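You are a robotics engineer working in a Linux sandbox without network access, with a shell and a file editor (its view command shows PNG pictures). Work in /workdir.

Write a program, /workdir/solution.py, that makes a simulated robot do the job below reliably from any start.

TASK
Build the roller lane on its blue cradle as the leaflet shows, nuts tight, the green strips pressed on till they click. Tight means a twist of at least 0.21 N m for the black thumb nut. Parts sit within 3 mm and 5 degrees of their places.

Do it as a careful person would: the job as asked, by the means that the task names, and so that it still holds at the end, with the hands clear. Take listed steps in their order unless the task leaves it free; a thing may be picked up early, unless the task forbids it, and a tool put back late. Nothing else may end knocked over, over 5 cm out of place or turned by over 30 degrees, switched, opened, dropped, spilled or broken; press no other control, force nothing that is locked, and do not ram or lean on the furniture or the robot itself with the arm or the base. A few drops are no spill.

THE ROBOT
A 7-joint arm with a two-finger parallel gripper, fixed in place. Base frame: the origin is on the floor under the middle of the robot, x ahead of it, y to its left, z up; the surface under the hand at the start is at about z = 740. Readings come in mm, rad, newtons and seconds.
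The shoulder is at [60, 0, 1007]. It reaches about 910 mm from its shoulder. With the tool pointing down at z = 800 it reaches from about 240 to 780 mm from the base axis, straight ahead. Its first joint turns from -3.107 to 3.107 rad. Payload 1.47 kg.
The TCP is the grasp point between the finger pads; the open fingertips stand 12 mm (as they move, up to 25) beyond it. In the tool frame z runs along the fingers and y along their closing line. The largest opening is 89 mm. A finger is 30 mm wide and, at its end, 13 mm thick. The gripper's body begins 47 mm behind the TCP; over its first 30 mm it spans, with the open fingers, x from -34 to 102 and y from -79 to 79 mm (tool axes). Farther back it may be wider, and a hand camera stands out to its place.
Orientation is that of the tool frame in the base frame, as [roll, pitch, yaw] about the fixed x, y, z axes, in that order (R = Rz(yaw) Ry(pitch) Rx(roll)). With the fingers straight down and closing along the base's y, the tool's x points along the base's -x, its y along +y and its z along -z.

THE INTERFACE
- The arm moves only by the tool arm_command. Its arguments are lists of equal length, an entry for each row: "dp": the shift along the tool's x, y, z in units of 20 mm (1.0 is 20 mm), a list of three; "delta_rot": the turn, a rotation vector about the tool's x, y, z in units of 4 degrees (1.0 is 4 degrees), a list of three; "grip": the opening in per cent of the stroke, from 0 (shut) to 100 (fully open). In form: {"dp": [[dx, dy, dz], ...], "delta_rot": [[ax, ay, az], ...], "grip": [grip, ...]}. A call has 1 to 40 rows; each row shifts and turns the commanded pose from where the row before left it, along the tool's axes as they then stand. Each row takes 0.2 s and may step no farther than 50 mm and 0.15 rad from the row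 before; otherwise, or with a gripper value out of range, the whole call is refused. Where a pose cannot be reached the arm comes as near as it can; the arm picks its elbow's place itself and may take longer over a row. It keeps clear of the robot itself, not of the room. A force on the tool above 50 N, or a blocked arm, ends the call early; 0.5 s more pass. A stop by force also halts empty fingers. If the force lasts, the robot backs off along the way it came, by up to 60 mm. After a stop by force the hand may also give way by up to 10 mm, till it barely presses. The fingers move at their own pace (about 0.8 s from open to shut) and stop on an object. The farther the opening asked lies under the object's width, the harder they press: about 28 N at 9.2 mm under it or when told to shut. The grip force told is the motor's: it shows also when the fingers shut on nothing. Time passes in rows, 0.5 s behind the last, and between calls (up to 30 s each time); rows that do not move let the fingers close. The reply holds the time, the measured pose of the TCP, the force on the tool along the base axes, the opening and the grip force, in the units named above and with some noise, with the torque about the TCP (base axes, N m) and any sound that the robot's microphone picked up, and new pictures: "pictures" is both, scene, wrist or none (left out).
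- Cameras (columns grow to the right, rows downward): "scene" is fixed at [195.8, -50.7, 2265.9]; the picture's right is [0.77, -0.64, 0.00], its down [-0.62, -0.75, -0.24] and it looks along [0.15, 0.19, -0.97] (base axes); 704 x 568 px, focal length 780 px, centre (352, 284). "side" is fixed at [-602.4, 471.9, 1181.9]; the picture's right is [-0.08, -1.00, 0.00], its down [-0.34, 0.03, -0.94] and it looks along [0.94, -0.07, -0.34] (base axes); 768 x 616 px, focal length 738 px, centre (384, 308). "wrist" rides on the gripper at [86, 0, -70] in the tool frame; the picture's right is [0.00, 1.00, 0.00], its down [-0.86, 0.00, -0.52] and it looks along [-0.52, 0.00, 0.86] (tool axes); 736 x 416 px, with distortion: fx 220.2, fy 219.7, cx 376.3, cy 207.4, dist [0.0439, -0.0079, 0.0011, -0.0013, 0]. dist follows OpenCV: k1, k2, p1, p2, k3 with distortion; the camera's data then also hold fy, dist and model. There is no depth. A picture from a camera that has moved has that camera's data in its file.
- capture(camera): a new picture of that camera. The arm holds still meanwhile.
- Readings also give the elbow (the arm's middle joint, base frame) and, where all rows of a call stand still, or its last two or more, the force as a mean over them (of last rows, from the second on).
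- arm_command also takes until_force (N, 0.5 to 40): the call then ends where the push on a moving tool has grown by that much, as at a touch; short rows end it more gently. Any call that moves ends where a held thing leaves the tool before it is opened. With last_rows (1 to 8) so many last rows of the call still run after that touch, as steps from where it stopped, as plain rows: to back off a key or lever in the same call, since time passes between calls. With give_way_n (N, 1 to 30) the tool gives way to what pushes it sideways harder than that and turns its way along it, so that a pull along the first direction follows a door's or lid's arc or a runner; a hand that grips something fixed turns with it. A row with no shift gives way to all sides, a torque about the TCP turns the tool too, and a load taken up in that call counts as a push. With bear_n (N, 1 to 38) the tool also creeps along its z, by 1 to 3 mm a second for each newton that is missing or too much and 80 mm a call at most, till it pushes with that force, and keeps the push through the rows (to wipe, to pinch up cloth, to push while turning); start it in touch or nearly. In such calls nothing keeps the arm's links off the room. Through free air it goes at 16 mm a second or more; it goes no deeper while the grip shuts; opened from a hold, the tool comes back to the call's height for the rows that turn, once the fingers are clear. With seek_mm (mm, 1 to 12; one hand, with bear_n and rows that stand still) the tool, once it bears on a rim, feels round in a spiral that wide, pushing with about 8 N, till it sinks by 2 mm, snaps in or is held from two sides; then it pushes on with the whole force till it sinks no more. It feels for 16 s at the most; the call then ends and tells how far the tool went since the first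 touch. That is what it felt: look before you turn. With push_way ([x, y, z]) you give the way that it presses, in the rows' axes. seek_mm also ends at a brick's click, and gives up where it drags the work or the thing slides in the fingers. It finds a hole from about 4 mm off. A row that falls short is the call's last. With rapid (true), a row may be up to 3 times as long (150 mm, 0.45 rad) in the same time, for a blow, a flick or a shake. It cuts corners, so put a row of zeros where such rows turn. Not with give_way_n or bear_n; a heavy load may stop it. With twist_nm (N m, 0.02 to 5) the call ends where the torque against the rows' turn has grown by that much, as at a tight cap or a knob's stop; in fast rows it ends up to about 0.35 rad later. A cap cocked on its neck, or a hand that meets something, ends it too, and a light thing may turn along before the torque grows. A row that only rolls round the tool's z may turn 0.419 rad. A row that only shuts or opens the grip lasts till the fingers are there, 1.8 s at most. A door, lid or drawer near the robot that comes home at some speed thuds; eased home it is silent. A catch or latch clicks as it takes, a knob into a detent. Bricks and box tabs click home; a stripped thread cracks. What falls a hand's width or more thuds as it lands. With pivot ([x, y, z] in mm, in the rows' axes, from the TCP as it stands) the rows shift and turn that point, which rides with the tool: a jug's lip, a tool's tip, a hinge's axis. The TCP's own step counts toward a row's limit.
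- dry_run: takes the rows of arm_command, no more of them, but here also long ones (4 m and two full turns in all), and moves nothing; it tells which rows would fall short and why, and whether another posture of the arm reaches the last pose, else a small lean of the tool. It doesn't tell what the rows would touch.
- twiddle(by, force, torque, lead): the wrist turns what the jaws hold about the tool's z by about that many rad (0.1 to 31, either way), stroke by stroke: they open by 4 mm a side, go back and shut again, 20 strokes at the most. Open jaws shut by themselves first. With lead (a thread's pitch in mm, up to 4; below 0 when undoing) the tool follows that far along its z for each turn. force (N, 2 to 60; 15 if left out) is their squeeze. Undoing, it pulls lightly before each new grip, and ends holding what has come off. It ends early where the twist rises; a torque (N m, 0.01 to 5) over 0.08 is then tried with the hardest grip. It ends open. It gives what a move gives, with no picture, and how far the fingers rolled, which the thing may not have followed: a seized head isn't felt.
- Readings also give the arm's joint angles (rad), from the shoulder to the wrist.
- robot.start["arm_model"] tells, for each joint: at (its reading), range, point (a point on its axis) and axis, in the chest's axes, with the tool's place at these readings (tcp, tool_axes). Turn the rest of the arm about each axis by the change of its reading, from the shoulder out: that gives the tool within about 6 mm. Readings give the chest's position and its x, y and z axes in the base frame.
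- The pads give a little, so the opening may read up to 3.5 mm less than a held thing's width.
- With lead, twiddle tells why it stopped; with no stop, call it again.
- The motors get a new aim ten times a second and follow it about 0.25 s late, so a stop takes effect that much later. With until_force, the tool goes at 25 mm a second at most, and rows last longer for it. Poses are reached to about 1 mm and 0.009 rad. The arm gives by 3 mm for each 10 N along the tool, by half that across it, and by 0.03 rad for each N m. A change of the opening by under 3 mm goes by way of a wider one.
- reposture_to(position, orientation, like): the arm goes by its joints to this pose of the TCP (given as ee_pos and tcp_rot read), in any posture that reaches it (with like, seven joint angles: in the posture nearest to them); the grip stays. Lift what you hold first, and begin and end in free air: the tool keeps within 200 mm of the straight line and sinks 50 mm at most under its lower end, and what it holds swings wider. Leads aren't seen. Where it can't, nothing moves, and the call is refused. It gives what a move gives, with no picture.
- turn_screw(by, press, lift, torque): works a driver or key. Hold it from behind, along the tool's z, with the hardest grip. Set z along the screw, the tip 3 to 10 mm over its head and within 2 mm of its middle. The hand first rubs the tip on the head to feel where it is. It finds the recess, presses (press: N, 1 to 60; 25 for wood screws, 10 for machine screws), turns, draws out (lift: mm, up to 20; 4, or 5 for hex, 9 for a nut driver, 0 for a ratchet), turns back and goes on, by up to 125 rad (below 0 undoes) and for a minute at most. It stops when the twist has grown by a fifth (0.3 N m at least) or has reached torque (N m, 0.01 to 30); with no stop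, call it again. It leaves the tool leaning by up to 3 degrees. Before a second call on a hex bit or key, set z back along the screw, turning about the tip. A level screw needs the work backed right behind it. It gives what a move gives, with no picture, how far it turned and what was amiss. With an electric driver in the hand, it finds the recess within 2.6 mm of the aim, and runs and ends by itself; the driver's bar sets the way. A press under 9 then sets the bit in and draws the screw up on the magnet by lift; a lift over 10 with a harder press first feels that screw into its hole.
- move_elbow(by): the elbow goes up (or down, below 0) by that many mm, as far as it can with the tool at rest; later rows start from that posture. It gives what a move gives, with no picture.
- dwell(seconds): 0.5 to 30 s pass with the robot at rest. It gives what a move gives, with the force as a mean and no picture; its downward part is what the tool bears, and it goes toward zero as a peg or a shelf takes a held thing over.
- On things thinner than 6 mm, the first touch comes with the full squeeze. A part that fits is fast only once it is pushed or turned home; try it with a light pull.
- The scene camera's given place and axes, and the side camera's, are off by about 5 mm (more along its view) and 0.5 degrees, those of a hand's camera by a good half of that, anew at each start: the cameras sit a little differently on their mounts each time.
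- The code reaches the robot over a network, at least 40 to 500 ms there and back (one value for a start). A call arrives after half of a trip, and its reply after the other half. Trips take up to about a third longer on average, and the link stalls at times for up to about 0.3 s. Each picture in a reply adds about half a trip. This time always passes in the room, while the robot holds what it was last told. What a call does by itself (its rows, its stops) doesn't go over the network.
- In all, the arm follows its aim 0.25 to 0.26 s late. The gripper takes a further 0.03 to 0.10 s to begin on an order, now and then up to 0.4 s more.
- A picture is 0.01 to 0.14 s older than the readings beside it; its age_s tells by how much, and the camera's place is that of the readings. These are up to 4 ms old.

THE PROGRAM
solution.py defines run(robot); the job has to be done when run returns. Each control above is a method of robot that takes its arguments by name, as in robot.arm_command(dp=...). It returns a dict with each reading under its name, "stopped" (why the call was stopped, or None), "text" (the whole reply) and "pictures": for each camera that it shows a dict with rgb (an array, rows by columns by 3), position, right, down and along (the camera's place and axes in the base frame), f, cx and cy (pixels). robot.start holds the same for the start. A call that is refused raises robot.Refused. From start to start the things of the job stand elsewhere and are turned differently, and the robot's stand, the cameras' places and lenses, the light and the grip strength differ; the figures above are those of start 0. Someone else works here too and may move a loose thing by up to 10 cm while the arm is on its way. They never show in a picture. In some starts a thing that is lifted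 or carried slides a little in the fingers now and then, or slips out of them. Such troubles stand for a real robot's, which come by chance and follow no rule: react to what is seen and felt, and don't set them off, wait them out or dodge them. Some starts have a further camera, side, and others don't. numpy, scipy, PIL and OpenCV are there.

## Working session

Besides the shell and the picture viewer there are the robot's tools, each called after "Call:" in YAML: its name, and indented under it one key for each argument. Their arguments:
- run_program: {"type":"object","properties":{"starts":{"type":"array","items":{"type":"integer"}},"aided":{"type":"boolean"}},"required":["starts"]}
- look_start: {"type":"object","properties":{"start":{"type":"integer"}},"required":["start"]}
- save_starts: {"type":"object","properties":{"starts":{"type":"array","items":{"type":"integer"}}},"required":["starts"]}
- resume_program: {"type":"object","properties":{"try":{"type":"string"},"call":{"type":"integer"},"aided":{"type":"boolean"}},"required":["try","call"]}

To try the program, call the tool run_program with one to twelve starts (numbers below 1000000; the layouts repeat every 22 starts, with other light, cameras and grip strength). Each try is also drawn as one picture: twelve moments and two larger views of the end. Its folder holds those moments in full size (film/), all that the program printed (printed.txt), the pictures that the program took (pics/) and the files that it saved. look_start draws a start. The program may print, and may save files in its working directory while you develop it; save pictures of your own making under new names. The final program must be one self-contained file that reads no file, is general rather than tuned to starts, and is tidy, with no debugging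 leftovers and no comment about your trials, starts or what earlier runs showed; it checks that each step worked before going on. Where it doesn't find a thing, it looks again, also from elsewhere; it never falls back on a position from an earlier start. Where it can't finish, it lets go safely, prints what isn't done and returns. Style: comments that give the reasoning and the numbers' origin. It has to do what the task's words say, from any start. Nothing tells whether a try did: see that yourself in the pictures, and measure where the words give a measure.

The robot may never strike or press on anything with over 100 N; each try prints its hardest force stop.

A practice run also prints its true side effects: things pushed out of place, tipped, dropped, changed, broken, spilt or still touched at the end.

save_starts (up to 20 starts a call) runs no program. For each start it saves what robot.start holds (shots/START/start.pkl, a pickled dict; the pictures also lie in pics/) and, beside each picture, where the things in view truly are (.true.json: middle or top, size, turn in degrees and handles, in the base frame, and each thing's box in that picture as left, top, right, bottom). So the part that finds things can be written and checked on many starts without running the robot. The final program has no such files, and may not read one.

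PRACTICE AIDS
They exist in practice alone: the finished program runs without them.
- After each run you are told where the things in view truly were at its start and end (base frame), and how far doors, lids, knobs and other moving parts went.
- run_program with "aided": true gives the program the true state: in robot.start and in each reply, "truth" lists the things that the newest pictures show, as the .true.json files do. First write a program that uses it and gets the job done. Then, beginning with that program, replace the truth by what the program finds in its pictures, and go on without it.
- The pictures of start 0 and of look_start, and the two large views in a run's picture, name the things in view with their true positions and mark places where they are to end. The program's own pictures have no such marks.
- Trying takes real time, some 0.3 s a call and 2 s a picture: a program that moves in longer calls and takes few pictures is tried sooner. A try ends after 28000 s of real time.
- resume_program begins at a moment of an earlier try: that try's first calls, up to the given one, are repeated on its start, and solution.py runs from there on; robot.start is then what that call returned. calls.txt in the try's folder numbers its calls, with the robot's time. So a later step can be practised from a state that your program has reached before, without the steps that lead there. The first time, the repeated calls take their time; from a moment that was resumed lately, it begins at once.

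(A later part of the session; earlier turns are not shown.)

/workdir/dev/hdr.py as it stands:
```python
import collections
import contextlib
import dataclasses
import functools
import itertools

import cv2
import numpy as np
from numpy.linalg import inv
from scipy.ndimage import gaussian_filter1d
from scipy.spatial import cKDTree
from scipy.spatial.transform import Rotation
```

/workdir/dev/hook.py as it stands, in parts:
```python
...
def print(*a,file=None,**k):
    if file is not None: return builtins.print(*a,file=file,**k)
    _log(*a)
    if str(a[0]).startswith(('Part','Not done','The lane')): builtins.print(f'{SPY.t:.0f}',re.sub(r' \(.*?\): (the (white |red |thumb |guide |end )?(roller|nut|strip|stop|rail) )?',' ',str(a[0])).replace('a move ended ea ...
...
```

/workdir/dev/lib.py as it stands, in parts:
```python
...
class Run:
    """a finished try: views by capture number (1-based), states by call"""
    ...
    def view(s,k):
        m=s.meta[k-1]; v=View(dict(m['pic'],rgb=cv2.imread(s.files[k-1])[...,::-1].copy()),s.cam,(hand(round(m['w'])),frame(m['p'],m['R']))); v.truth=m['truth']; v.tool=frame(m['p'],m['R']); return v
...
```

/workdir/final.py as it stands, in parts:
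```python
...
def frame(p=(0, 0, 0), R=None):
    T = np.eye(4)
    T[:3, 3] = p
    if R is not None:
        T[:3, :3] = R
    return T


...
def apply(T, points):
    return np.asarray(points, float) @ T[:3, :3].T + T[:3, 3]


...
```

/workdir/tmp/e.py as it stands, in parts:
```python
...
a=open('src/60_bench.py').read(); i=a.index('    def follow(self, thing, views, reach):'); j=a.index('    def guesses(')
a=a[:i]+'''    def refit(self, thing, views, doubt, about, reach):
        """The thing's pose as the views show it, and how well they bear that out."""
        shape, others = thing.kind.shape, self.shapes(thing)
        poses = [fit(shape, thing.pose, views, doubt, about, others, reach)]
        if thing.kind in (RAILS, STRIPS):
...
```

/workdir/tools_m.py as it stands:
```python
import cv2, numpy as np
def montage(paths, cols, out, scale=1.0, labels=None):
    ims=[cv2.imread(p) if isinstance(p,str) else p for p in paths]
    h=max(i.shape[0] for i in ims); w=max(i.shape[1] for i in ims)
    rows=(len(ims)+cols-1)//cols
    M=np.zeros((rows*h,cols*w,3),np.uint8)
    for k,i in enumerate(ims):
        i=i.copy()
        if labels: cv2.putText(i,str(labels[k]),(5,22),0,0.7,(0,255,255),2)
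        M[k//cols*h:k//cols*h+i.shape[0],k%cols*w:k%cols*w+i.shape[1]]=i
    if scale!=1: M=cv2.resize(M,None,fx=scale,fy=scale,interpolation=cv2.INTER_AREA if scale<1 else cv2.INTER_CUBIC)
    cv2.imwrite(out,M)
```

View /workdir/tmp/a.png

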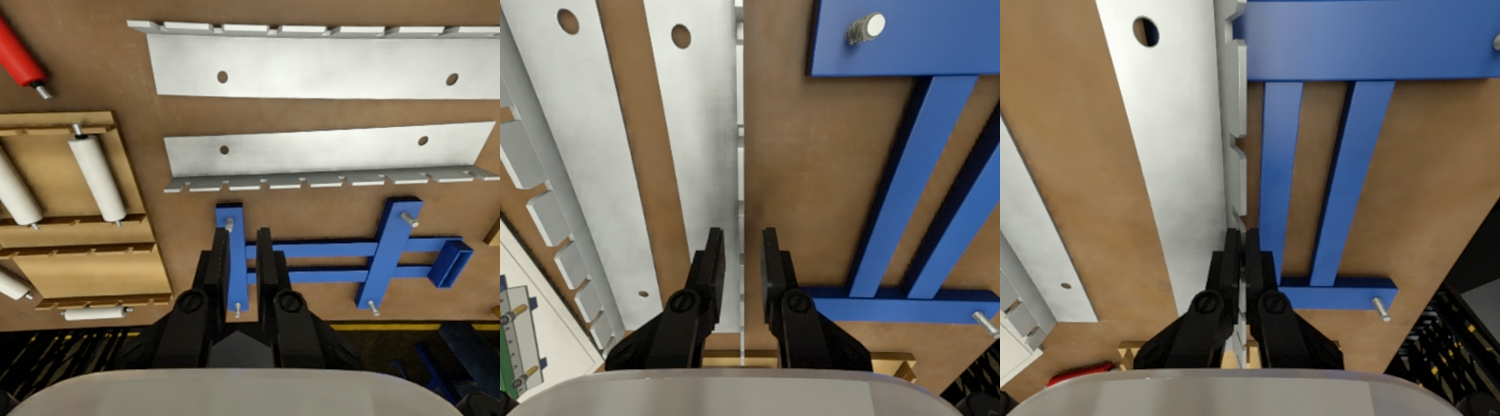

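```bash
cd /workdir; export OMP_NUM_THREADS=1 OPENBLAS_NUM_THREADS=1; for s in 242 243; do grep "^       " runs/027_start$s/log.txt | grep -v "roller\|arm_\|twid" | cut -c8-60 | head -12 | tr '\n' ';' | sed 's/ p-\?[0-9.]* r-\?[0-9.]*;/; /g; s/  */ /g'; echo; done; grep -h "#12[4-9] \|#13[0-3] " runs/027_start242/moves.txt | cut -c1-150; cat > tmp/v.py <<'EOF'
exec(open('dev/lib.py').read())
def g(v): return (255*(v.rgb[...,::-1]/255)**0.75).astype(np.uint8)
R=Run('027_start242')
cv2.imwrite('tmp/a.png',np.hstack([g(R.view(k))[:380] for k in (39,len(R.meta))]))
EOF
python3 tmp/v.py
```

```text
cradle [ 2.6 -1.5 -0.8] y0.1; rail [ 2.3 157.3 -0.3] y0.2; rail [ 6.7 215.5 -0.5] y176.5; leaflet [ 0.7 301.5 4.9] y2.6; guide strip [515.2 46.5 0.3] y100.3; guide strip [418.7 153.5 -0.4] y94.2; end stop [250.4 66.9 9.1] y88.8; holder [250.4 66.9 9.1] y88.8; thumb nut [357.2 66.6 0.4] y-0.0; thumb nut [230.1 147.3 0. ] y-0.0; thumb nut [261. -66.5 0.4] y0.0; thumb nut [209.5 208.4 -0. ] y0.0; 
cradle [ 1.1 2. -0.1] y-0.2; rail [-19. 163.1 0.3] y-5.4; rail [-18.2 241.7 -0.2] y-1.1; leaflet [-33.9 310.9 5.7] y-7.4; guide strip [412.7 133.8 0.8] y94.7; guide strip [356.3 93.8 0.7] y86.0; end stop [262.4 52.5 9.7] y127.3; holder [262.4 52.5 9.7] y127.3; thumb nut [478.4 50.9 0.8] y0.0; thumb nut [480.8 155.1 0.7] y0.0; thumb nut [297.1 238.8 0.6] y-0.0; thumb nut [268.4 -54.3 0.6] y0.0; 
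255.3 #124 capture 42
257.5 #125 arm_ n=1  p=[451.4, 352.9, 803.0] F=[-0.6, 0.2, -1.0] M=[0.01, 0.0, -0.01] w=20.9 q3=-0.16 q7=1.45 
260.9 #126 arm_ n=13 {'until_force': 6} p=[452.2, 352.3, 771.3] F=[0.5, -0.2, 0.1] M=[0.0, -0.03, -0.01] w=20.9 q3=-0.15 q7=1.44 
262.3 #127 arm_ n=1  p=[452.2, 352.3, 771.4] F=[-0.5, 0.1, -0.6] M=[-0.02, -0.04, -0.05] w=2.7 q3=-0.15 q7=1.44 
264.1 #128 arm_ n=5 {'until_force': 9} p=[451.4, 352.5, 792.7] F=[-0.3, -0.4, 0.8] M=[-0.02, -0.02, -0.02] w=3.9 q3=-0.15 q7=1.45 
265.3 #129 arm_ n=2  p=[450.9, 352.2, 821.3] F=[-1.0, -0.8, -1.2] M=[-0.01, 0.01, -0.02] w=2.9 q3=-0.16 q7=1.46 
266.9 #130 arm_ n=4  p=[396.2, 295.0, 822.8] F=[0.1, -0.1, 2.1] M=[0.11, 0.04, 0.02] w=3.5 q3=-0.18 q7=1.47 
267.9 #131 arm_ n=1 {'until_force': 6} p=[395.4, 294.5, 821.5] F=[-1.7, -2.2, 5.7] M=[0.03, 0.06, 0.02] w=3.5 q3=-0.18 q7=1.48 
267.9 #132 capture 43
269.4 #133 arm_ n=1  p=[393.3, 292.3, 816.9] F=[-6.1, -6.9, 9.0] M=[-0.05, 0.14, 0.05] w=4.4 q3=-0.17 q7=1.48 
```

View /workdir/tmp/a.png

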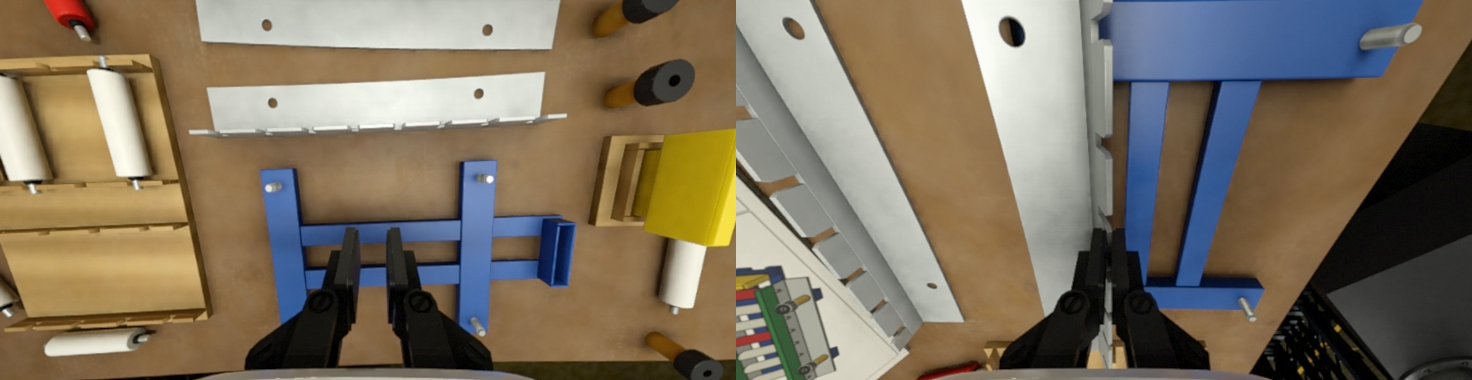

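```bash
cd /workdir; export OMP_NUM_THREADS=1 OPENBLAS_NUM_THREADS=1; cat > tmp/v.py <<'EOF'
exec(open('dev/lib.py').read())
for d in sorted(glob.glob('runs/02[67]_*')):
    M=pickle.load(open(d+'/meta.pkl','rb')); out=[]
    for m in M:
        if 1.5<m['w']<8:
            T=frame(m['p'],m['R']); c=[t for t in m['truth'] if 'rail' in t['name']]
            t=min(c,key=lambda t:np.linalg.norm(t['centre']-T[:3,3]))
            out.append(f"w{m['w']} {apply(inv(T),t['centre']).round(0).astype(int).tolist()} t{t['tilt']} tool{np.degrees(np.arccos(-T[2,2])):.0f}")
    print(d[-3:],' | '.join(out[:4]))
EOF
python3 tmp/v.py
```

```text
230 w2.7 [1, 22, 16] t0 tool0 | w2.8 [0, 22, 16] t1 tool0
231 w2.9 [0, -21, 16] t0 tool0 | w7.9 [59, 0, 149] t0 tool20 | w7.9 [16, 75, 139] t0 tool0 | w7.9 [14, -78, 137] t0 tool0
232 w2.7 [0, -21, 16] t0 tool0 | w2.8 [0, 21, 15] t0 tool0
233 w3.1 [1, -22, 15] t0 tool0 | w3.2 [1, 22, 15] t0 tool0
234 w2.9 [0, 22, 17] t0 tool0 | w2.9 [0, 21, 15] t0 tool0
235 w2.6 [2, 22, 16] t0 tool0 | w7.9 [59, -3, 148] t0 tool20 | w7.9 [15, 72, 138] t0 tool0 | w7.9 [14, -79, 138] t0 tool0
236 
237 w2.7 [1, 21, 15] t0 tool0 | w7.8 [60, 1, 148] t0 tool20 | w7.8 [15, 75, 136] t0 tool0 | w7.8 [15, -75, 139] t0 tool0
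238 w2.9 [0, 22, 15] t0 tool0 | w2.7 [-1, -21, 16] t0 tool0 | w7.9 [14, 0, 135] t0 tool22 | w7.9 [17, 76, 137] t0 tool0
239 w3.0 [1, 22, 16] t1 tool0 | w3.1 [0, -21, 15] t0 tool0
240 w2.8 [0, -21, 16] t1 tool0 | w7.9 [59, 0, 147] t0 tool20 | w7.9 [14, 76, 137] t0 tool0 | w7.9 [15, -77, 136] t0 tool0
241 w2.9 [1, 21, 15] t0 tool0 | w2.8 [1, 22, 16] t1 tool1
242 w3.5 [-1, -26, 29] t20 tool0
243 w3.8 [1, 25, 32] t15 tool0 | w2.8 [1, 21, 35] t0 tool0 | w2.8 [1, 21, 16] t0 tool0 | w7.7 [60, -1, 147] t0 tool20
244 w3.0 [1, 21, 15] t0 tool0 | w2.8 [2, -21, 15] t0 tool0
245 w3.0 [0, 22, 15] t0 tool0 | w3.0 [-2, -21, 16] t0 tool0
```

```bash
cd /workdir; ls; wc -l src/*.py; cat mk.sh; cat src/10_geom.py src/20_parts.py
```

```text
bak
cols.pkl
dev
final.py
lay.py
mk.sh
o1.txt
o2.txt
pics
res.sh
runs
shots
solution.py
src
start0
t.png
tmp
tools_m.py
  156 src/10_geom.py
   42 src/20_parts.py
  353 src/30_sight.py
  208 src/40_arm.py
  116 src/50_kinds.py
  209 src/60_bench.py
  404 src/70_hand.py
  241 src/80_build.py
 1729 total
#!/bin/sh
cat dev/hdr.py src/*.py > final.py
if [ "$1" = final ]; then cp final.py solution.py; else cat final.py dev/hook.py $1 > solution.py; fi
python3 -m pyflakes final.py 2>/dev/null; python3 -c "import solution"
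# ---------------------------------------------------------------- geometry
# Lengths are in mm, and a pose is a 4 x 4 matrix in the base frame unless said otherwise.

UP = np.array([0.0, 0.0, 1.0])
BENCH = 740.0                       # height of the bench top, from the task


def frame(p=(0, 0, 0), R=None):
    T = np.eye(4)
    T[:3, 3] = p
    if R is not None:
        T[:3, :3] = R
    return T


def spin(axis, degrees):
    """A turn about the x, y or z axis (0, 1, 2)."""
    return frame(R=Rotation.from_rotvec(np.eye(3)[axis] * np.radians(degrees)).as_matrix())


def shift(x=0.0, y=0.0, z=0.0):
    return frame((x, y, z))


def lifted(T, dz):
    return shift(z=dz) @ T


def apply(T, points):
    return np.asarray(points, float) @ T[:3, :3].T + T[:3, 3]


def unit(v):
    v = np.asarray(v, float)
    return v / np.maximum(np.linalg.norm(v, axis=-1, keepdims=True), 1e-9)


def nudged(T, d):
    """T shifted by d[:3] and turned by d[3:] (rad), both in its own axes."""
    return T @ frame(d[:3], Rotation.from_rotvec(d[3:]).as_matrix())


def heading(v):
    return np.degrees(np.arctan2(v[1], v[0]))


def distance(A, B):
    return np.linalg.norm(A[:3, 3] - B[:3, 3])


def angle_between(A, B):
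    return np.degrees(Rotation.from_matrix(A[:3, :3].T @ B[:3, :3]).magnitude())


def ramp(x, lo, hi):
    return np.clip((x - lo) / (hi - lo), 0, 1)


class Shape:
    """A thing made of boxes and cylinders, with points sampled along its edges.

    A box is (x0, x1, y0, y1, z0, z1), a cylinder (axis, centre, radius, from, to) and a hole the
    rim (centre, radius) in a face that looks up.  The first `painted` solids, boxes before
    cylinders, have the thing's colour; only their outline is sought by colour.  A thing of two
    colours has a second coat: the same solids, with the others painted."""

    def __init__(self, colour=None, boxes=(), cylinders=(), holes=(), painted=None, step=4.0, coat=None):
        self.colour, self.step, self.coats = colour, step, [self, coat] if coat else [self]
        self.boxes = [np.array(b, float).reshape(3, 2) for b in boxes]
        self.cylinders = [(a, np.array(c, float), r, lo, hi) for a, c, r, lo, hi in cylinders]
        count = len(self.boxes) + len(self.cylinders)
        self.painted = np.arange(count + 1) < (count if painted is None else painted)
        self.painted[-1] = True                       # holes carry the index -1
        self.planes, self.corners, rows, flanks = [], [], [], []
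        eye = np.eye(3)
        # An edge row holds a point, its tangent, the normals of its two faces and its solid.
        for k, b in enumerate(self.boxes):
            self.planes.append((np.vstack([-eye, eye]), np.r_[-b[:, 0], b[:, 1]]))
            self.corners.append(np.array(list(itertools.product(*b))))
            for a, i, j in itertools.product(range(3), (0, 1), (0, 1)):
                u, v = (a + 1) % 3, (a + 2) % 3
                rest = np.r_[eye[a], eye[u] * (2 * i - 1), eye[v] * (2 * j - 1), k]
                corner = eye[u] * b[u, i] + eye[v] * b[v, j]
                rows += [np.concatenate([corner + eye[a] * s, rest]) for s in self._along(*b[a])]
        for k, (a, c, r, lo, hi) in enumerate(self.cylinders, len(self.boxes)):
            ring = self._ring(a, 16)
            self.planes.append((np.vstack([ring, -eye[a], eye[a]]), np.r_[ring @ c + 0.98 * r, -lo, hi]))
            self.corners.append(np.vstack([c + r * ring + eye[a] * s for s in (lo, hi)]))
            flanks += [c + r * ring[::2] + eye[a] * s for s in self._along(lo, hi)]
            for n, (s, sign) in itertools.product(self._ring(a, 32 if r > 6 else 12), ((lo, -1), (hi, 1))):
                rows.append(np.r_[c + r * n + eye[a] * s, np.cross(eye[a], n), n, sign * eye[a], k])
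        for c, r in holes:
            rows += [np.r_[c + r * n, np.cross(UP, n), -n, UP, -1] for n in self._ring(2, 16)]
        rows = np.array(rows)
        # An edge that lies in or on another solid of the thing is only a seam.
        seam = np.zeros(len(rows), bool)
        for k, (n, d) in enumerate(self.planes):
            seam |= (rows[:, :3] @ n.T <= d + 0.05).all(1) & (rows[:, 12] != k) & (rows[:, 12] >= 0)
        self.edges = rows[~seam]
        self.hull = np.vstack(self.corners)
        self.skin = np.vstack([self.edges[:, :3], self.hull] + flanks)
        self.lo, self.hi = self.hull.min(0), self.hull.max(0)
        self.middle, self.radius = (self.lo + self.hi) / 2, np.linalg.norm(self.hi - self.lo) / 2

    def _along(self, lo, hi):
        n = int((hi - lo) / self.step + 0.37)
        return lo + (np.arange(n) + 0.5) * (hi - lo) / max(n, 1)

    @staticmethod
    def _ring(axis, n):
        t = (np.arange(n) + 0.5) * 2 * np.pi / n
        return np.roll(np.c_[np.zeros(n), np.cos(t), np.sin(t)], axis, axis=1)

    def gap(self, points, most):
        """About how far the nearest of the points is from the thing (below 0: inside), up to `most`."""
        points = points[((points > self.lo - most) & (points < self.hi + most)).all(1)]
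        return min((points @ n.T - d).max(1).min(initial=most) for n, d in self.planes) if len(points) else most

    def hides(self, eye, points, margin=0.0):
        """Which points the thing hides from the eye (all in the thing's frame)."""
        hidden = np.zeros(len(points), bool)
        ray = points - eye
        reach = 1 - 0.3 / np.linalg.norm(ray, axis=1)
        for n, d in self.planes:
            speed = ray @ n.T
            speed[np.abs(speed) < 1e-9] = 1e-9
            t = (d + margin - 0.02 - n @ eye) / speed
            enter = np.where(speed < 0, t, 0.0).max(1)
            leave = np.where(speed > 0, t, 1.0).min(1)
            hidden |= enter < np.minimum(leave, reach)
        return hidden

    def seen_edges(self, eye):
        """Edge points in sight of the eye: place, tangent, way out, and whether on the painted outline."""
        e = self.edges
        to_eye = eye - e[:, :3]
        a, b = (e[:, 6:9] * to_eye).sum(1) > 0, (e[:, 9:12] * to_eye).sum(1) > 0
        rows = [np.c_[e[:, :6], e[:, 6:9] + e[:, 9:12], (a ^ b) & self.painted[e[:, 12].astype(int)]][a | b]]
        for k, (axis, c, r, lo, hi) in enumerate(self.cylinders, len(self.boxes)):
            t = np.eye(3)[axis]
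            w = (eye - c) * (1 - t)
            cos = r / max(np.linalg.norm(w), r)
            for side in (-1, 1):
                n = cos * unit(w) + side * np.sqrt(1 - cos * cos) * np.cross(t, unit(w))
                rows += [np.concatenate([c + r * n + t * s, t, n, [self.painted[k]]]) for s in self._along(lo, hi)]
        e = np.vstack(rows)
        e = e[~self.hides(eye, e[:, :3])]
        return e[:, :3], e[:, 3:6], e[:, 6:9], e[:, 9] > 0


def gap(a, A, b, B, most=20.0):
    """The room between shape a at pose A and shape b at pose B, up to `most`."""
    D = inv(B) @ A
    if np.linalg.norm(apply(D, a.middle) - b.middle) > a.radius + b.radius + most:
        return most
    return min(b.gap(apply(D, a.skin), most), a.gap(apply(inv(D), b.skin), most))


# ---------------------------------------------------------------- the kit
# All sizes were measured in close pictures of the hand camera.

def mirrored(boxes):
    """The boxes together with their mirror images across y = 0."""
    return list(boxes) + [(x0, x1, -y1, -y0, z0, z1) for x0, x1, y0, y1, z0, z1 in boxes]


# The cradle's frame lies on the bench midway between the four studs, with x toward the pocket.
STUDS = [(-100, -79), (100, 79), (100, -79), (-100, 79)]
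CRADLE = Shape("blue",
               boxes=[(-116, -84, -96, 96, 0, 16), (84, 116, -96, 96, 0, 16),
                      (170.7, 186.5, -33.4, 33.4, 7.5, 28.5)]
               + mirrored([(-84, 84, 14, 36, 0, 14), (116, 190, 14, 36, 0, 7.5)]),
               cylinders=[(2, (x, y, 0), 4, 16, 35) for x, y in STUDS], painted=7)

# A rail's frame lies under its flange, midway between the two holes.
SLOTS = np.arange(-140, 141, 40)
TEETH = np.r_[-160, (SLOTS[:, None] + (-3.5, 3.5)).ravel(), 160].reshape(-1, 2)
RAIL = Shape("pale",
             boxes=[(-160, 160, -31, 15, 0, 3), (-160, 160, -31, -28, 0, 18)]
             + [(x0, x1, -31, -28, 18, 34) for x0, x1 in TEETH],
             holes=[((x, 0, 3), 4.6) for x in (-100, 100)])

ROLLER = [(0, (0, 0, 0), r, -half, half) for r, half in ((11, 43), (4.6, 47), (3, 56))]   # body, hub, axle
WHITE_ROLLER = Shape("pale", cylinders=ROLLER, painted=1, step=3)
RED_ROLLER = Shape("red", cylinders=ROLLER, painted=1, step=3)
NUT_HEAD, NUT_STEM = (2, (0, 0, 0), 15, 30, 44), (2, (0, 0, 0), 9.5, 0, 30)
NUT = Shape("dark", cylinders=[NUT_HEAD, NUT_STEM], painted=1, step=3,
            coat=Shape("brass", cylinders=[NUT_STEM, NUT_HEAD], painted=1, step=3))
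STRIP = Shape("green", boxes=[(-160, 160, -5, 5, 0, 22)])
# The stop is a plate of 84 x 14 x 42 on a tongue.  Its rounded edges take 0.7 mm off its outline.
STOP = Shape("yellow", boxes=[(-41.3, 41.3, -6.3, 6.3, 24, 65.3), (-30, 30, -5, 5, 0, 24)])

# Things that are only to be kept clear of.
HOLDER = Shape(boxes=[(-45, 45, -25, 25, -9, 0), (-38, 38, -11, 11, 0, 15)])      # in the stop's frame
TRAY = Shape("tan", boxes=[(-95, 95, -135, 135, 0, 9)]
             + mirrored([(-95, 95, y - 2, y + 2, 9, 26.6) for y in (22, 122)]))
LEAFLET = Shape("pale", boxes=[(-210, 210, 0, 300, -3, 0)], step=8)
LEAFLET_LEAN = spin(0, 62)
```

```bash
cd /workdir; cat src/70_hand.py
```

```text
# ---------------------------------------------------------------- looking, carrying and gripping

FLATTEST = -np.cos(np.radians(59))                  # leaning more, the gripper's body would touch the bench
AWKWARD = 6.0                                       # a grasp that costs more only lays the part down in the open
RISKY = 16.0                                        # one that costs more than this may shoot it out of the pads


@dataclasses.dataclass
class Grasp:
    cost: float
    tool: np.ndarray           # where the hand shuts
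    grip: np.ndarray           # the tool's pose in the part's frame once it has shut
    width: int                 # of the part between the pads
    opening: int
    goal: np.ndarray           # where the part is to go


class Worker:
    """The arm and the hand camera at the bench."""

    def __init__(self, robot):
        self.robot, self.arm, self.bench, self.camera = robot, Arm(robot), Bench(), Camera()
        self.kin, self.cradle = self.arm.kin, None
        self.held, self.grip, self.width, self.origin = None, None, None, None
        self.doubted = np.eye(4)                       # where a part last seemed to have gone from under the hand

    # -- getting about

    def bodies(self):
        """The shapes that move with the tool, each with its pose in the tool frame."""
        return [(hand(round(self.arm.width)), np.eye(4))] + ([(self.held.kind.shape, inv(self.grip))] if self.held else [])

    def travel(self, goal):
        """Up, across and down, as low as passes everything: what slips from there does not fall far."""
        bench, start, bodies = self.bench, self.arm.aim, self.bodies()
        margin = 14 if self.held else 6                # a held part may have slid down or tipped

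        def over(T, height):
            return lifted(T, max(0, BENCH + height - min(bottom(s, T @ D) for s, D in bodies)))

        # At 50 mm it passes over a nut that someone has moved, and at 80 mm over any part.
        for over_cradle, height in itertools.product((False, True), range(50, 320, 15)):
            A, B = over(start, height), over(goal, height)
            # Over the cradle there is room to turn even a rail round.
            hub = [frame((*bench.site[:2, 3], T[2, 3]), T[:3, :3]) for T in (A, B)] if over_cradle else []
            stops = [A] + hub + [B]
            way = [T for P, Q in zip(stops, stops[1:]) for T in self.kin.between(P, Q, 15, 4, self.arm.roll)]
            if all(bench.room(s, T @ D, self.held, margin) >= margin for T in way[::-4] + way for s, D in bodies) \
                    and all(self.kin.solve(T) is not None for T in way[::-8]):
                for T in stops + [over(goal, min(height, 80))]:
                    if distance(T, self.arm.aim) > 0.2 or angle_between(T, self.arm.aim) > 0.1:
                        self.arm.move(T, 25 if self.held else 40)
                return self.arm.lower(self.arm.aim[2, 3] - goal[2, 3])
        raise Trouble("there is no clear way")

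    def unwind(self):
        """The arm picks its elbow's place itself, and near the robot may wind its first, third and fifth joints
        up against each other.  Beyond a quarter turn it does not come back, and loses reach."""
        if max(np.abs(self.arm.reply["joint angles"])[[2, 4]]) > 1.3 and self.cradle:
            arm, middle = self.arm, self.cradle.middle
            high = hand_down(middle + 280 * UP, self.toward_robot(middle))      # the tool strays as the posture changes
            try:
                self.travel(high)
            except Trouble:                            # folded up against the robot, it can still go up and outward
                way = 150 * UP + 100 * unit((arm.pose[:3, 3] - self.kin.shoulder) * (1, 1, 0))
                arm.move(frame(way) @ arm.aim, 20)
            arm.repose(high)

    def capture(self):
        picture = self.robot.capture(camera="wrist")["pictures"]["wrist"]
        return View(picture, self.camera, (hand(round(self.arm.width)), self.arm.pose))

    def look(self, point, facing, away, side=0.0, leans=(0, 15, 30, 40, -15, -30), high=12):
        """A view, as a list, of the point from `away` mm; empty if the arm gets to no such place.

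        The fingers fill the picture's lower part, so the point is put `high` degrees over its middle."""
        self.unwind()
        eye = apply(spin(1, high - CAMERA_SLANT), (0, side, -away))
        for lean in leans:
            T = hand_down(point, facing, lean) @ frame(eye - CAMERA_AT)
            # A wrist that is nearly straight may flip over.
            if self.kin.reaches(T, bend=0.15) and self.bench.room(hand(round(self.arm.width)), T, most=20) >= 20:
                with contextlib.suppress(Trouble):
                    self.travel(T)
                    return [self.capture()]
        return []

    def toward_robot(self, point):
        return self.kin.bearing(point) + 180

    def look_about(self, point, away):
        """Views of the point from three places in a triangle, so that any edge is seen from two sides."""
        facing = self.toward_robot(point)
        for away in (away, away + 50):
            views = self.look(point, facing, away, leans=(36, 28, 20), high=24) or self.look(point, facing, away, leans=(-22,))
            views += self.look(point, facing, away, -0.35 * away) + self.look(point, facing, away, 0.35 * away)
            if len(views) > 1:
                return views
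        raise Trouble("the camera does not get there")

    def look_closely(self, thing, away=175):
        return self.look_about(thing.middle, away + 0.3 * thing.kind.shape.radius)

    # -- finding things

    def spot_cradle(self, views, near):
        """The cradle's pose if the views show it within 300 mm of that frame, else None."""
        for _, T in Plan(views, near, (-300, 300), (-300, 300)).candidates(CRADLE, np.eye(4), 10, 360, 1):
            T = fit(CRADLE, T, views, LEVEL)
            if match(CRADLE, T, views)[0] > 0.5:
                return T
        return None

    def find_cradle(self):
        """Seeks the cradle in the start's pictures, else from a ring of places, and takes a look at it."""
        start, kin = self.robot.start, self.kin
        views = [View(picture, Camera(), (hand(round(start["width"])), pose_of(start)) if name == "wrist" else None)
                 for name, picture in start["pictures"].items()]
        # Nothing is known yet of what stands on the bench; the leaflet, 264 mm high, is the tallest thing.
        self.arm.move(lifted(self.arm.aim, max(1, BENCH + 310 - self.arm.aim[2, 3])))
        self.arm.jaws(0)
        self.bench.site = shift(*self.arm.aim[:2, 3], BENCH)
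        for bearing in (None, 0, 45, -45, 90):
            if bearing is not None:
                point = apply(shift(*kin.shoulder[:2], BENCH) @ spin(2, bearing), (450, 0, 0))
                views = self.look(point, bearing + 180, 380, leans=(15, 30))
            plan = Plan(views, shift(*kin.shoulder[:2], BENCH), (-400, 800), (-800, 800), 5.0)
            for _, guess in plan.candidates(CRADLE, np.eye(4), 10, 360, 1) if views else ():
                above = self.look(guess[:3, 3], self.toward_robot(guess[:3, 3]), 380, leans=(15, 30, 0))
                T = self.spot_cradle(above, guess) if above else None
                if T is not None:
                    return T
        raise Trouble("the cradle was not found")

    def track_cradle(self, views):
        """The cradle stands loose: it creeps as parts go on, and someone may move it.  What is on it goes along."""
        bench, cradle = self.bench, self.cradle
        T, agreement = bench.follow(cradle, views, 4)
        if agreement < 0.4:
            views = self.look_about(cradle.middle, 290)
            T, agreement = bench.follow(cradle, views, 10)
            T = T if agreement >= 0.4 else self.spot_cradle(views, cradle.pose)
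        if T is None:
            raise Trouble("the cradle was not found")
        motion = T @ inv(cradle.pose)
        for thing in bench.things:
            if thing.fitted:
                thing.pose = motion @ thing.pose

    def overview(self):
        """Views of the whole bench from high up, which keeps the hand over the leaflet."""
        views = []
        for x, y in ((-380, 0), (-380, 210), (0, 190), (380, 210), (380, 0), (0, 0)):
            point = apply(self.bench.site, (x, y, 0))
            for nearer in (0, 80, 160):
                aim = point + nearer * unit((self.kin.shoulder - point) * (1, 1, 0))
                view = self.look(aim, self.toward_robot(aim), 375, leans=(18, 30, 0))
                views += view
                if view:
                    break
        return views

    def survey(self):
        """Finds the cradle, sets the hand camera right by it, and finds all the other things."""
        bench, cradle = self.bench, self.find_cradle()
        bench.site = cradle if apply(inv(cradle), self.kin.shoulder)[1] < 0 else cradle @ spin(2, 180)
        self.arm.repose(self.arm.aim)
        views = self.overview()
        # Seen from all round, an error of the camera's mount shows apart from the cradle's own place.
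        point = apply(cradle, (20, 0, 16))
        for turn, lean in ((-125, 0), (-65, 25), (0, -10), (65, 25), (125, 0)):
            views += self.look(point, self.toward_robot(point) + turn, 215, leans=(lean, 10))
        cradle = fit(CRADLE, fit(CRADLE, cradle, views, LEVEL), views, LEVEL, reach=5, calibrate=True)
        if min(match(CRADLE, cradle, [view])[0] for view in views[-5:]) < 0.5:
            self.camera.mount = np.zeros(6)
            raise Trouble("the cradle did not stay in its place")
        self.cradle = Thing(CRADLES, cradle, fitted=True)
        bench.things.append(self.cradle)
        bench.discover(bench.plan_of(views))
        bench.chart(views)
        # The hand could run into a thing that it does not know of.
        if any(map(bench.missing, SOUGHT)):
            self.search()

    def search(self, near=None):
        """Looks for what is missing: about the place where it was last known, then all over the bench."""
        bench, doubtful = self.bench, []
        self.arm.jaws(0)
        for point in ([] if near is None else [near]) + [None]:
            views = self.overview() if point is None else self.look_about(np.r_[point[:2], BENCH], 270)
            bench.recheck(views, point)
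            plan = bench.plan_of(views, point)
            bench.discover(plan, [LEAFLETS, TRAYS])
            # It may lie among other things, or in an odd pose, so a part is believed only from close by.
            for kind in bench.lacking():
                for _, guess in bench.guesses(kind, plan, anywhere=True)[:2 if point is not None else 4]:
                    with contextlib.suppress(Trouble):
                        if bench.missing(kind):
                            close = bench.plan_of(self.look_closely(guess), guess.middle, 60 + kind.shape.radius)
                            doubtful += bench.discover(close, [kind], anywhere=True)
            if not bench.lacking():
                return
        # It is nowhere to be seen clearly, so it is likeliest where it is half hidden or in deep shade.
        for quality, thing in sorted(doubtful, key=lambda d: -d[0]):
            if quality > thing.kind.least / 2 and bench.missing(thing.kind) and self.plan(thing, [thing.pose], RISKY):
                bench.things.append(thing)

    def lose(self, thing, why):
        """Forgets where a thing was and seeks it; the step then starts afresh."""
        self.bench.things.remove(thing)
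        self.search(thing.middle)
        raise Trouble(f"the {thing.kind.name} {why}")

    # -- picking up

    def plan(self, thing, goals, worst=np.inf):
        """The best grasp with which the thing can be taken from where it lies to one of the goals, or None."""
        kind, bench, kin = thing.kind, self.bench, self.kin
        near = [(shape, inv(T)) for shape, T in bench.shapes(thing) if gap(shape, T, kind.shape, thing.pose, 45) < 45]
        lies = bench.room(kind.shape, lifted(thing.pose, 2), thing, 0)

        def room(opening, T):
            return min(bench.room(hand(opening), lifted(T, dz), thing) for dz in (0, 12, 30))

        @functools.lru_cache(maxsize=None)
        def goal_for(i):
            _, grip, width = kind.grips[i]
            # The goals come best first, but one that spares the last joint a quarter turn moves up by 20.
            for k in sorted(range(len(goals)), key=lambda k: k + 10 * (abs(kin.roll(goals[k] @ grip)) // 45)):
                T = goals[k] @ grip
                need = 0.5 if T[2, 2] < FLATTEST else 5.5          # a hand that is nearly level comes down on its side
                if T[2, 2] < -0.1 and kin.reaches(T) and room(min(width + 6, STROKE), T) > need:
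                    return goals[k]
            return None

        best = None
        for cost, i, twist, opening in kind.options:
            if cost >= worst:
                break
            _, grip, width = kind.grips[i]
            tool = thing.pose @ twist @ grip
            cost += abs(kin.roll(tool)) / 100 + 3 * sum(distance(tool, T) < 8 for T in thing.tried)
            # The quick tests come first.
            if cost >= worst or tool[2, 2] > FLATTEST or bottom(hand(opening), tool) < BENCH + 0.5 \
                    or any(shape.gap(apply(D @ tool, fingers(opening)), 1) < 0.5 for shape, D in near) \
                    or goal_for(i) is None or not kin.reaches(tool) or not kin.reaches(lifted(tool, 60)):
                continue
            spare = min(room(opening, tool), *(bench.room(s, tool, thing) for s in (hand(width), jaw_space(opening))))
            # A part that the pads turn must have room for that.
            cost += 2 * max(3.5 - spare, 0) + max(lies - bench.room(kind.shape, lifted(thing.pose @ twist, 2), thing, 0), 0)
            if spare > 0.5 and cost < worst and gap(hand(opening), tool, kind.shape, thing.pose) > 0.5:
                best, worst = Grasp(cost, tool, grip, width, opening, goal_for(i)), cost
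        return best

    def hover(self, thing, grasp):
        """How far over the grasp the open fingers are clear of the thing's top."""
        return apply(thing.pose, thing.kind.shape.hull)[:, 2].max() + 10 - bottom(hand(grasp.opening), grasp.tool)

    def approach(self, thing, goals, worst):
        """Measures the thing anew and brings the open hand over it.  Tells the grasp, if there is one."""
        arm, bench, kind = self.arm, self.bench, thing.kind
        arm.jaws(kind.grips[0][2] + 12)
        views = self.look_closely(thing)
        self.unwind()
        arm.repose(arm.aim)
        pose, agreement = bench.measure(thing, views)
        if agreement < 0.35:
            self.lose(thing, "was not where it had been")
        thing.pose = pose
        if bench.recheck(views, thing.middle):
            self.search(thing.middle)
        grasp = self.plan(thing, goals, worst)
        if grasp is None:
            return None
        arm.jaws(grasp.opening)
        self.travel(lifted(grasp.tool, self.hover(thing, grasp)))
        # Someone may have moved it while the hand was on its way.  If it was then found at the same
        # place again, the hand's shade had only made it seem so.
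        views.append(self.capture())
        seen, agreement = bench.follow(thing, views[-1:], 15)
        if (agreement < 0.4 or distance(seen, pose) > 5 or angle_between(seen, pose) > 5) \
                and distance(pose, self.doubted) > 5:
            self.doubted = pose
            self.lose(thing, "was not under the hand")
        thing.pose = bench.measure(thing, views, 4)[0]
        grasp.tool = thing.pose @ inv(pose) @ grasp.tool
        return grasp

    def pick(self, thing, goals, worst=np.inf):
        """Takes the thing up so that it can go to one of the goals, and tells which; None if no grasp allows that."""
        arm, kind, grasp = self.arm, thing.kind, self.approach(thing, goals, worst)
        if grasp is None:
            return None
        rise = self.hover(thing, grasp)
        arm.settle(lifted(grasp.tool, rise - 6))
        thing.tried.append(grasp.tool)
        arm.lower(rise - 6)
        arm.jaws(0)
        # The pads centre the part and square it to them; along them it stays as it lay.
        slack = (inv(grasp.tool) @ arm.pose)[:3, 3]
        self.held, self.width, self.origin = thing, grasp.width, thing.pose
        self.grip = grasp.grip @ shift(slack[0], 0, slack[2])
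        self.check_hold()
        # Straight out of its holder or notch.  No part weighs over 3 N, so one that pulls back is fast.
        if arm.feel(45 if kind is STOPS else 20, 9, 5) and self.holds():
            thing.fast = True
            self.let_go()
            raise Trouble(f"the {kind.name} is held fast")
        self.check_hold()
        thing.tried.clear()
        return grasp.goal

    def holds(self):
        # The pads give, so the opening reads up to 3.5 mm less than the part's width.
        return max(self.width - 4, 1.5) < self.arm.width < self.width + 2.5

    def check_hold(self):
        self.held.pose = self.arm.pose @ inv(self.grip)
        if not self.holds():
            raise Trouble(f"the {self.held.kind.name} is not in the fingers")

    def carry(self, goal, height):
        """Brings the held part over its goal, and sees there how it sits in the fingers by now."""
        self.travel(lifted(goal, height) @ self.grip)
        self.check_hold()
        view, shape = self.capture(), self.held.kind.shape
        # The camera looks along a rail or strip, which hides a slide.  The seat levels those by touch.
        if shape.radius < 100:
            slide = slide_in_fingers(shape, self.held.pose, self.arm.pose @ shift(z=17), view)
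            if np.linalg.norm(slide[:3, 3]) > 1.6 or angle_between(slide, np.eye(4)) > 2.5:    # less is noise
                self.grip = self.grip @ shift(z=17) @ inv(slide) @ shift(z=-17)
        return view

    def let_go(self):
        """Opens just enough to free the part, and draws the fingers back."""
        thing, self.held = self.held, None
        thing.pose = self.arm.pose @ inv(self.grip)
        self.arm.jaws(min(self.width + 6, STROKE))
        self.arm.move(self.arm.aim @ shift(z=-30), 8)

    def put_down(self, goal):
        """Sets the held part down by feel."""
        height = 35 if self.held.kind is STOPS else 20                     # clear of its holder or of a notch
        self.carry(goal, height)
        self.arm.settle(lifted(goal, height - 4) @ self.grip)
        self.arm.feel(-height - 2, 4, 2)
        self.check_hold()
        self.let_go()

    def drag(self, thing):
        """Draws a part that the fingers cannot get round into the open, with the shut fingertips on its top."""
        arm, bench, start = self.arm, self.bench, thing.pose
        body, ways = apply(start, thing.kind.shape.corners[0]), bench.ways_out(thing)
        top = np.r_[body[:, :2].mean(0), body[:, 2].max() + tip_depth(0)]

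        def frees(way):
            thing.pose = frame(way[0]) @ start
            grasp, thing.pose = self.plan(thing, [thing.pose], AWKWARD), start
            return grasp is not None

        for way, stroke in itertools.chain(filter(frees, ways), ways):
            for x, y, turn in itertools.product(both_ways((0, 5, 9)), both_ways((0, 5, 9)), (0, 90, 180, 270)):
                T = hand_down(top, heading(way) + turn) @ shift(x, y)
                path = [T] + self.kin.between(T, frame(stroke) @ T, 10)
                # What rolls must stay under the fingertips, which together measure 30 by 26 mm.
                if (np.abs(apply(inv(path[-1]), top + way)[:2]) < (14, 12)).all() \
                        and all(bench.room(hand(0), P, thing) > 1.5 for P in path) \
                        and self.kin.reaches(T) and self.kin.reaches(path[-1]):
                    arm.jaws(0)
                    self.travel(lifted(T, 15))
                    arm.settle(lifted(T, 12))
                    arm.feel(-25, 3)
                    arm.wipe(stroke, 5)
                    arm.move(lifted(arm.aim, 30), 8)
                    thing.pose = frame(way) @ start
                    return
        raise Trouble(f"there is no way to get at the {thing.kind.name}")

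    def put_by(self, thing):
        """Moves a thing to a free spot near the robot; one that has fallen over, upright if that can be done."""
        kind, shoulder = thing.kind, self.kin.shoulder
        rests = {NUTS: [np.eye(4), LYING_NUT], STRIPS: [np.eye(4), LYING_STRIP], STOPS: [LYING_STOP]}
        for rest in rests.get(kind, [kind.rests[0][0]]):
            # With its top to one side, a lying part is taken next by a hand that leans sideways, which suits the wrist.
            spots = [T for T in self.bench.free_spots(thing, rest, self.cradle.pose, shoulder)
                     if rest[2, 2] > 0.9 or abs(T[:2, 2] @ unit(shoulder[:2] - T[:2, 3])) < 0.45]
            goal = self.pick(thing, spots, RISKY)
            if goal is not None:
                thing.put_by = True
                return self.put_down(goal)
        self.drag(thing)
        raise Trouble(f"the {kind.name} had to be drawn into the open")

    def empty_hand(self):
        """After a mishap: puts a part back where it was taken from, or seeks the one that was lost."""
        thing = self.held
        if thing is not None and self.holds():
            self.put_down(self.origin)
        elif thing is not None:
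            self.let_go()
            self.bench.things.remove(thing)
            self.search(thing.middle)
```

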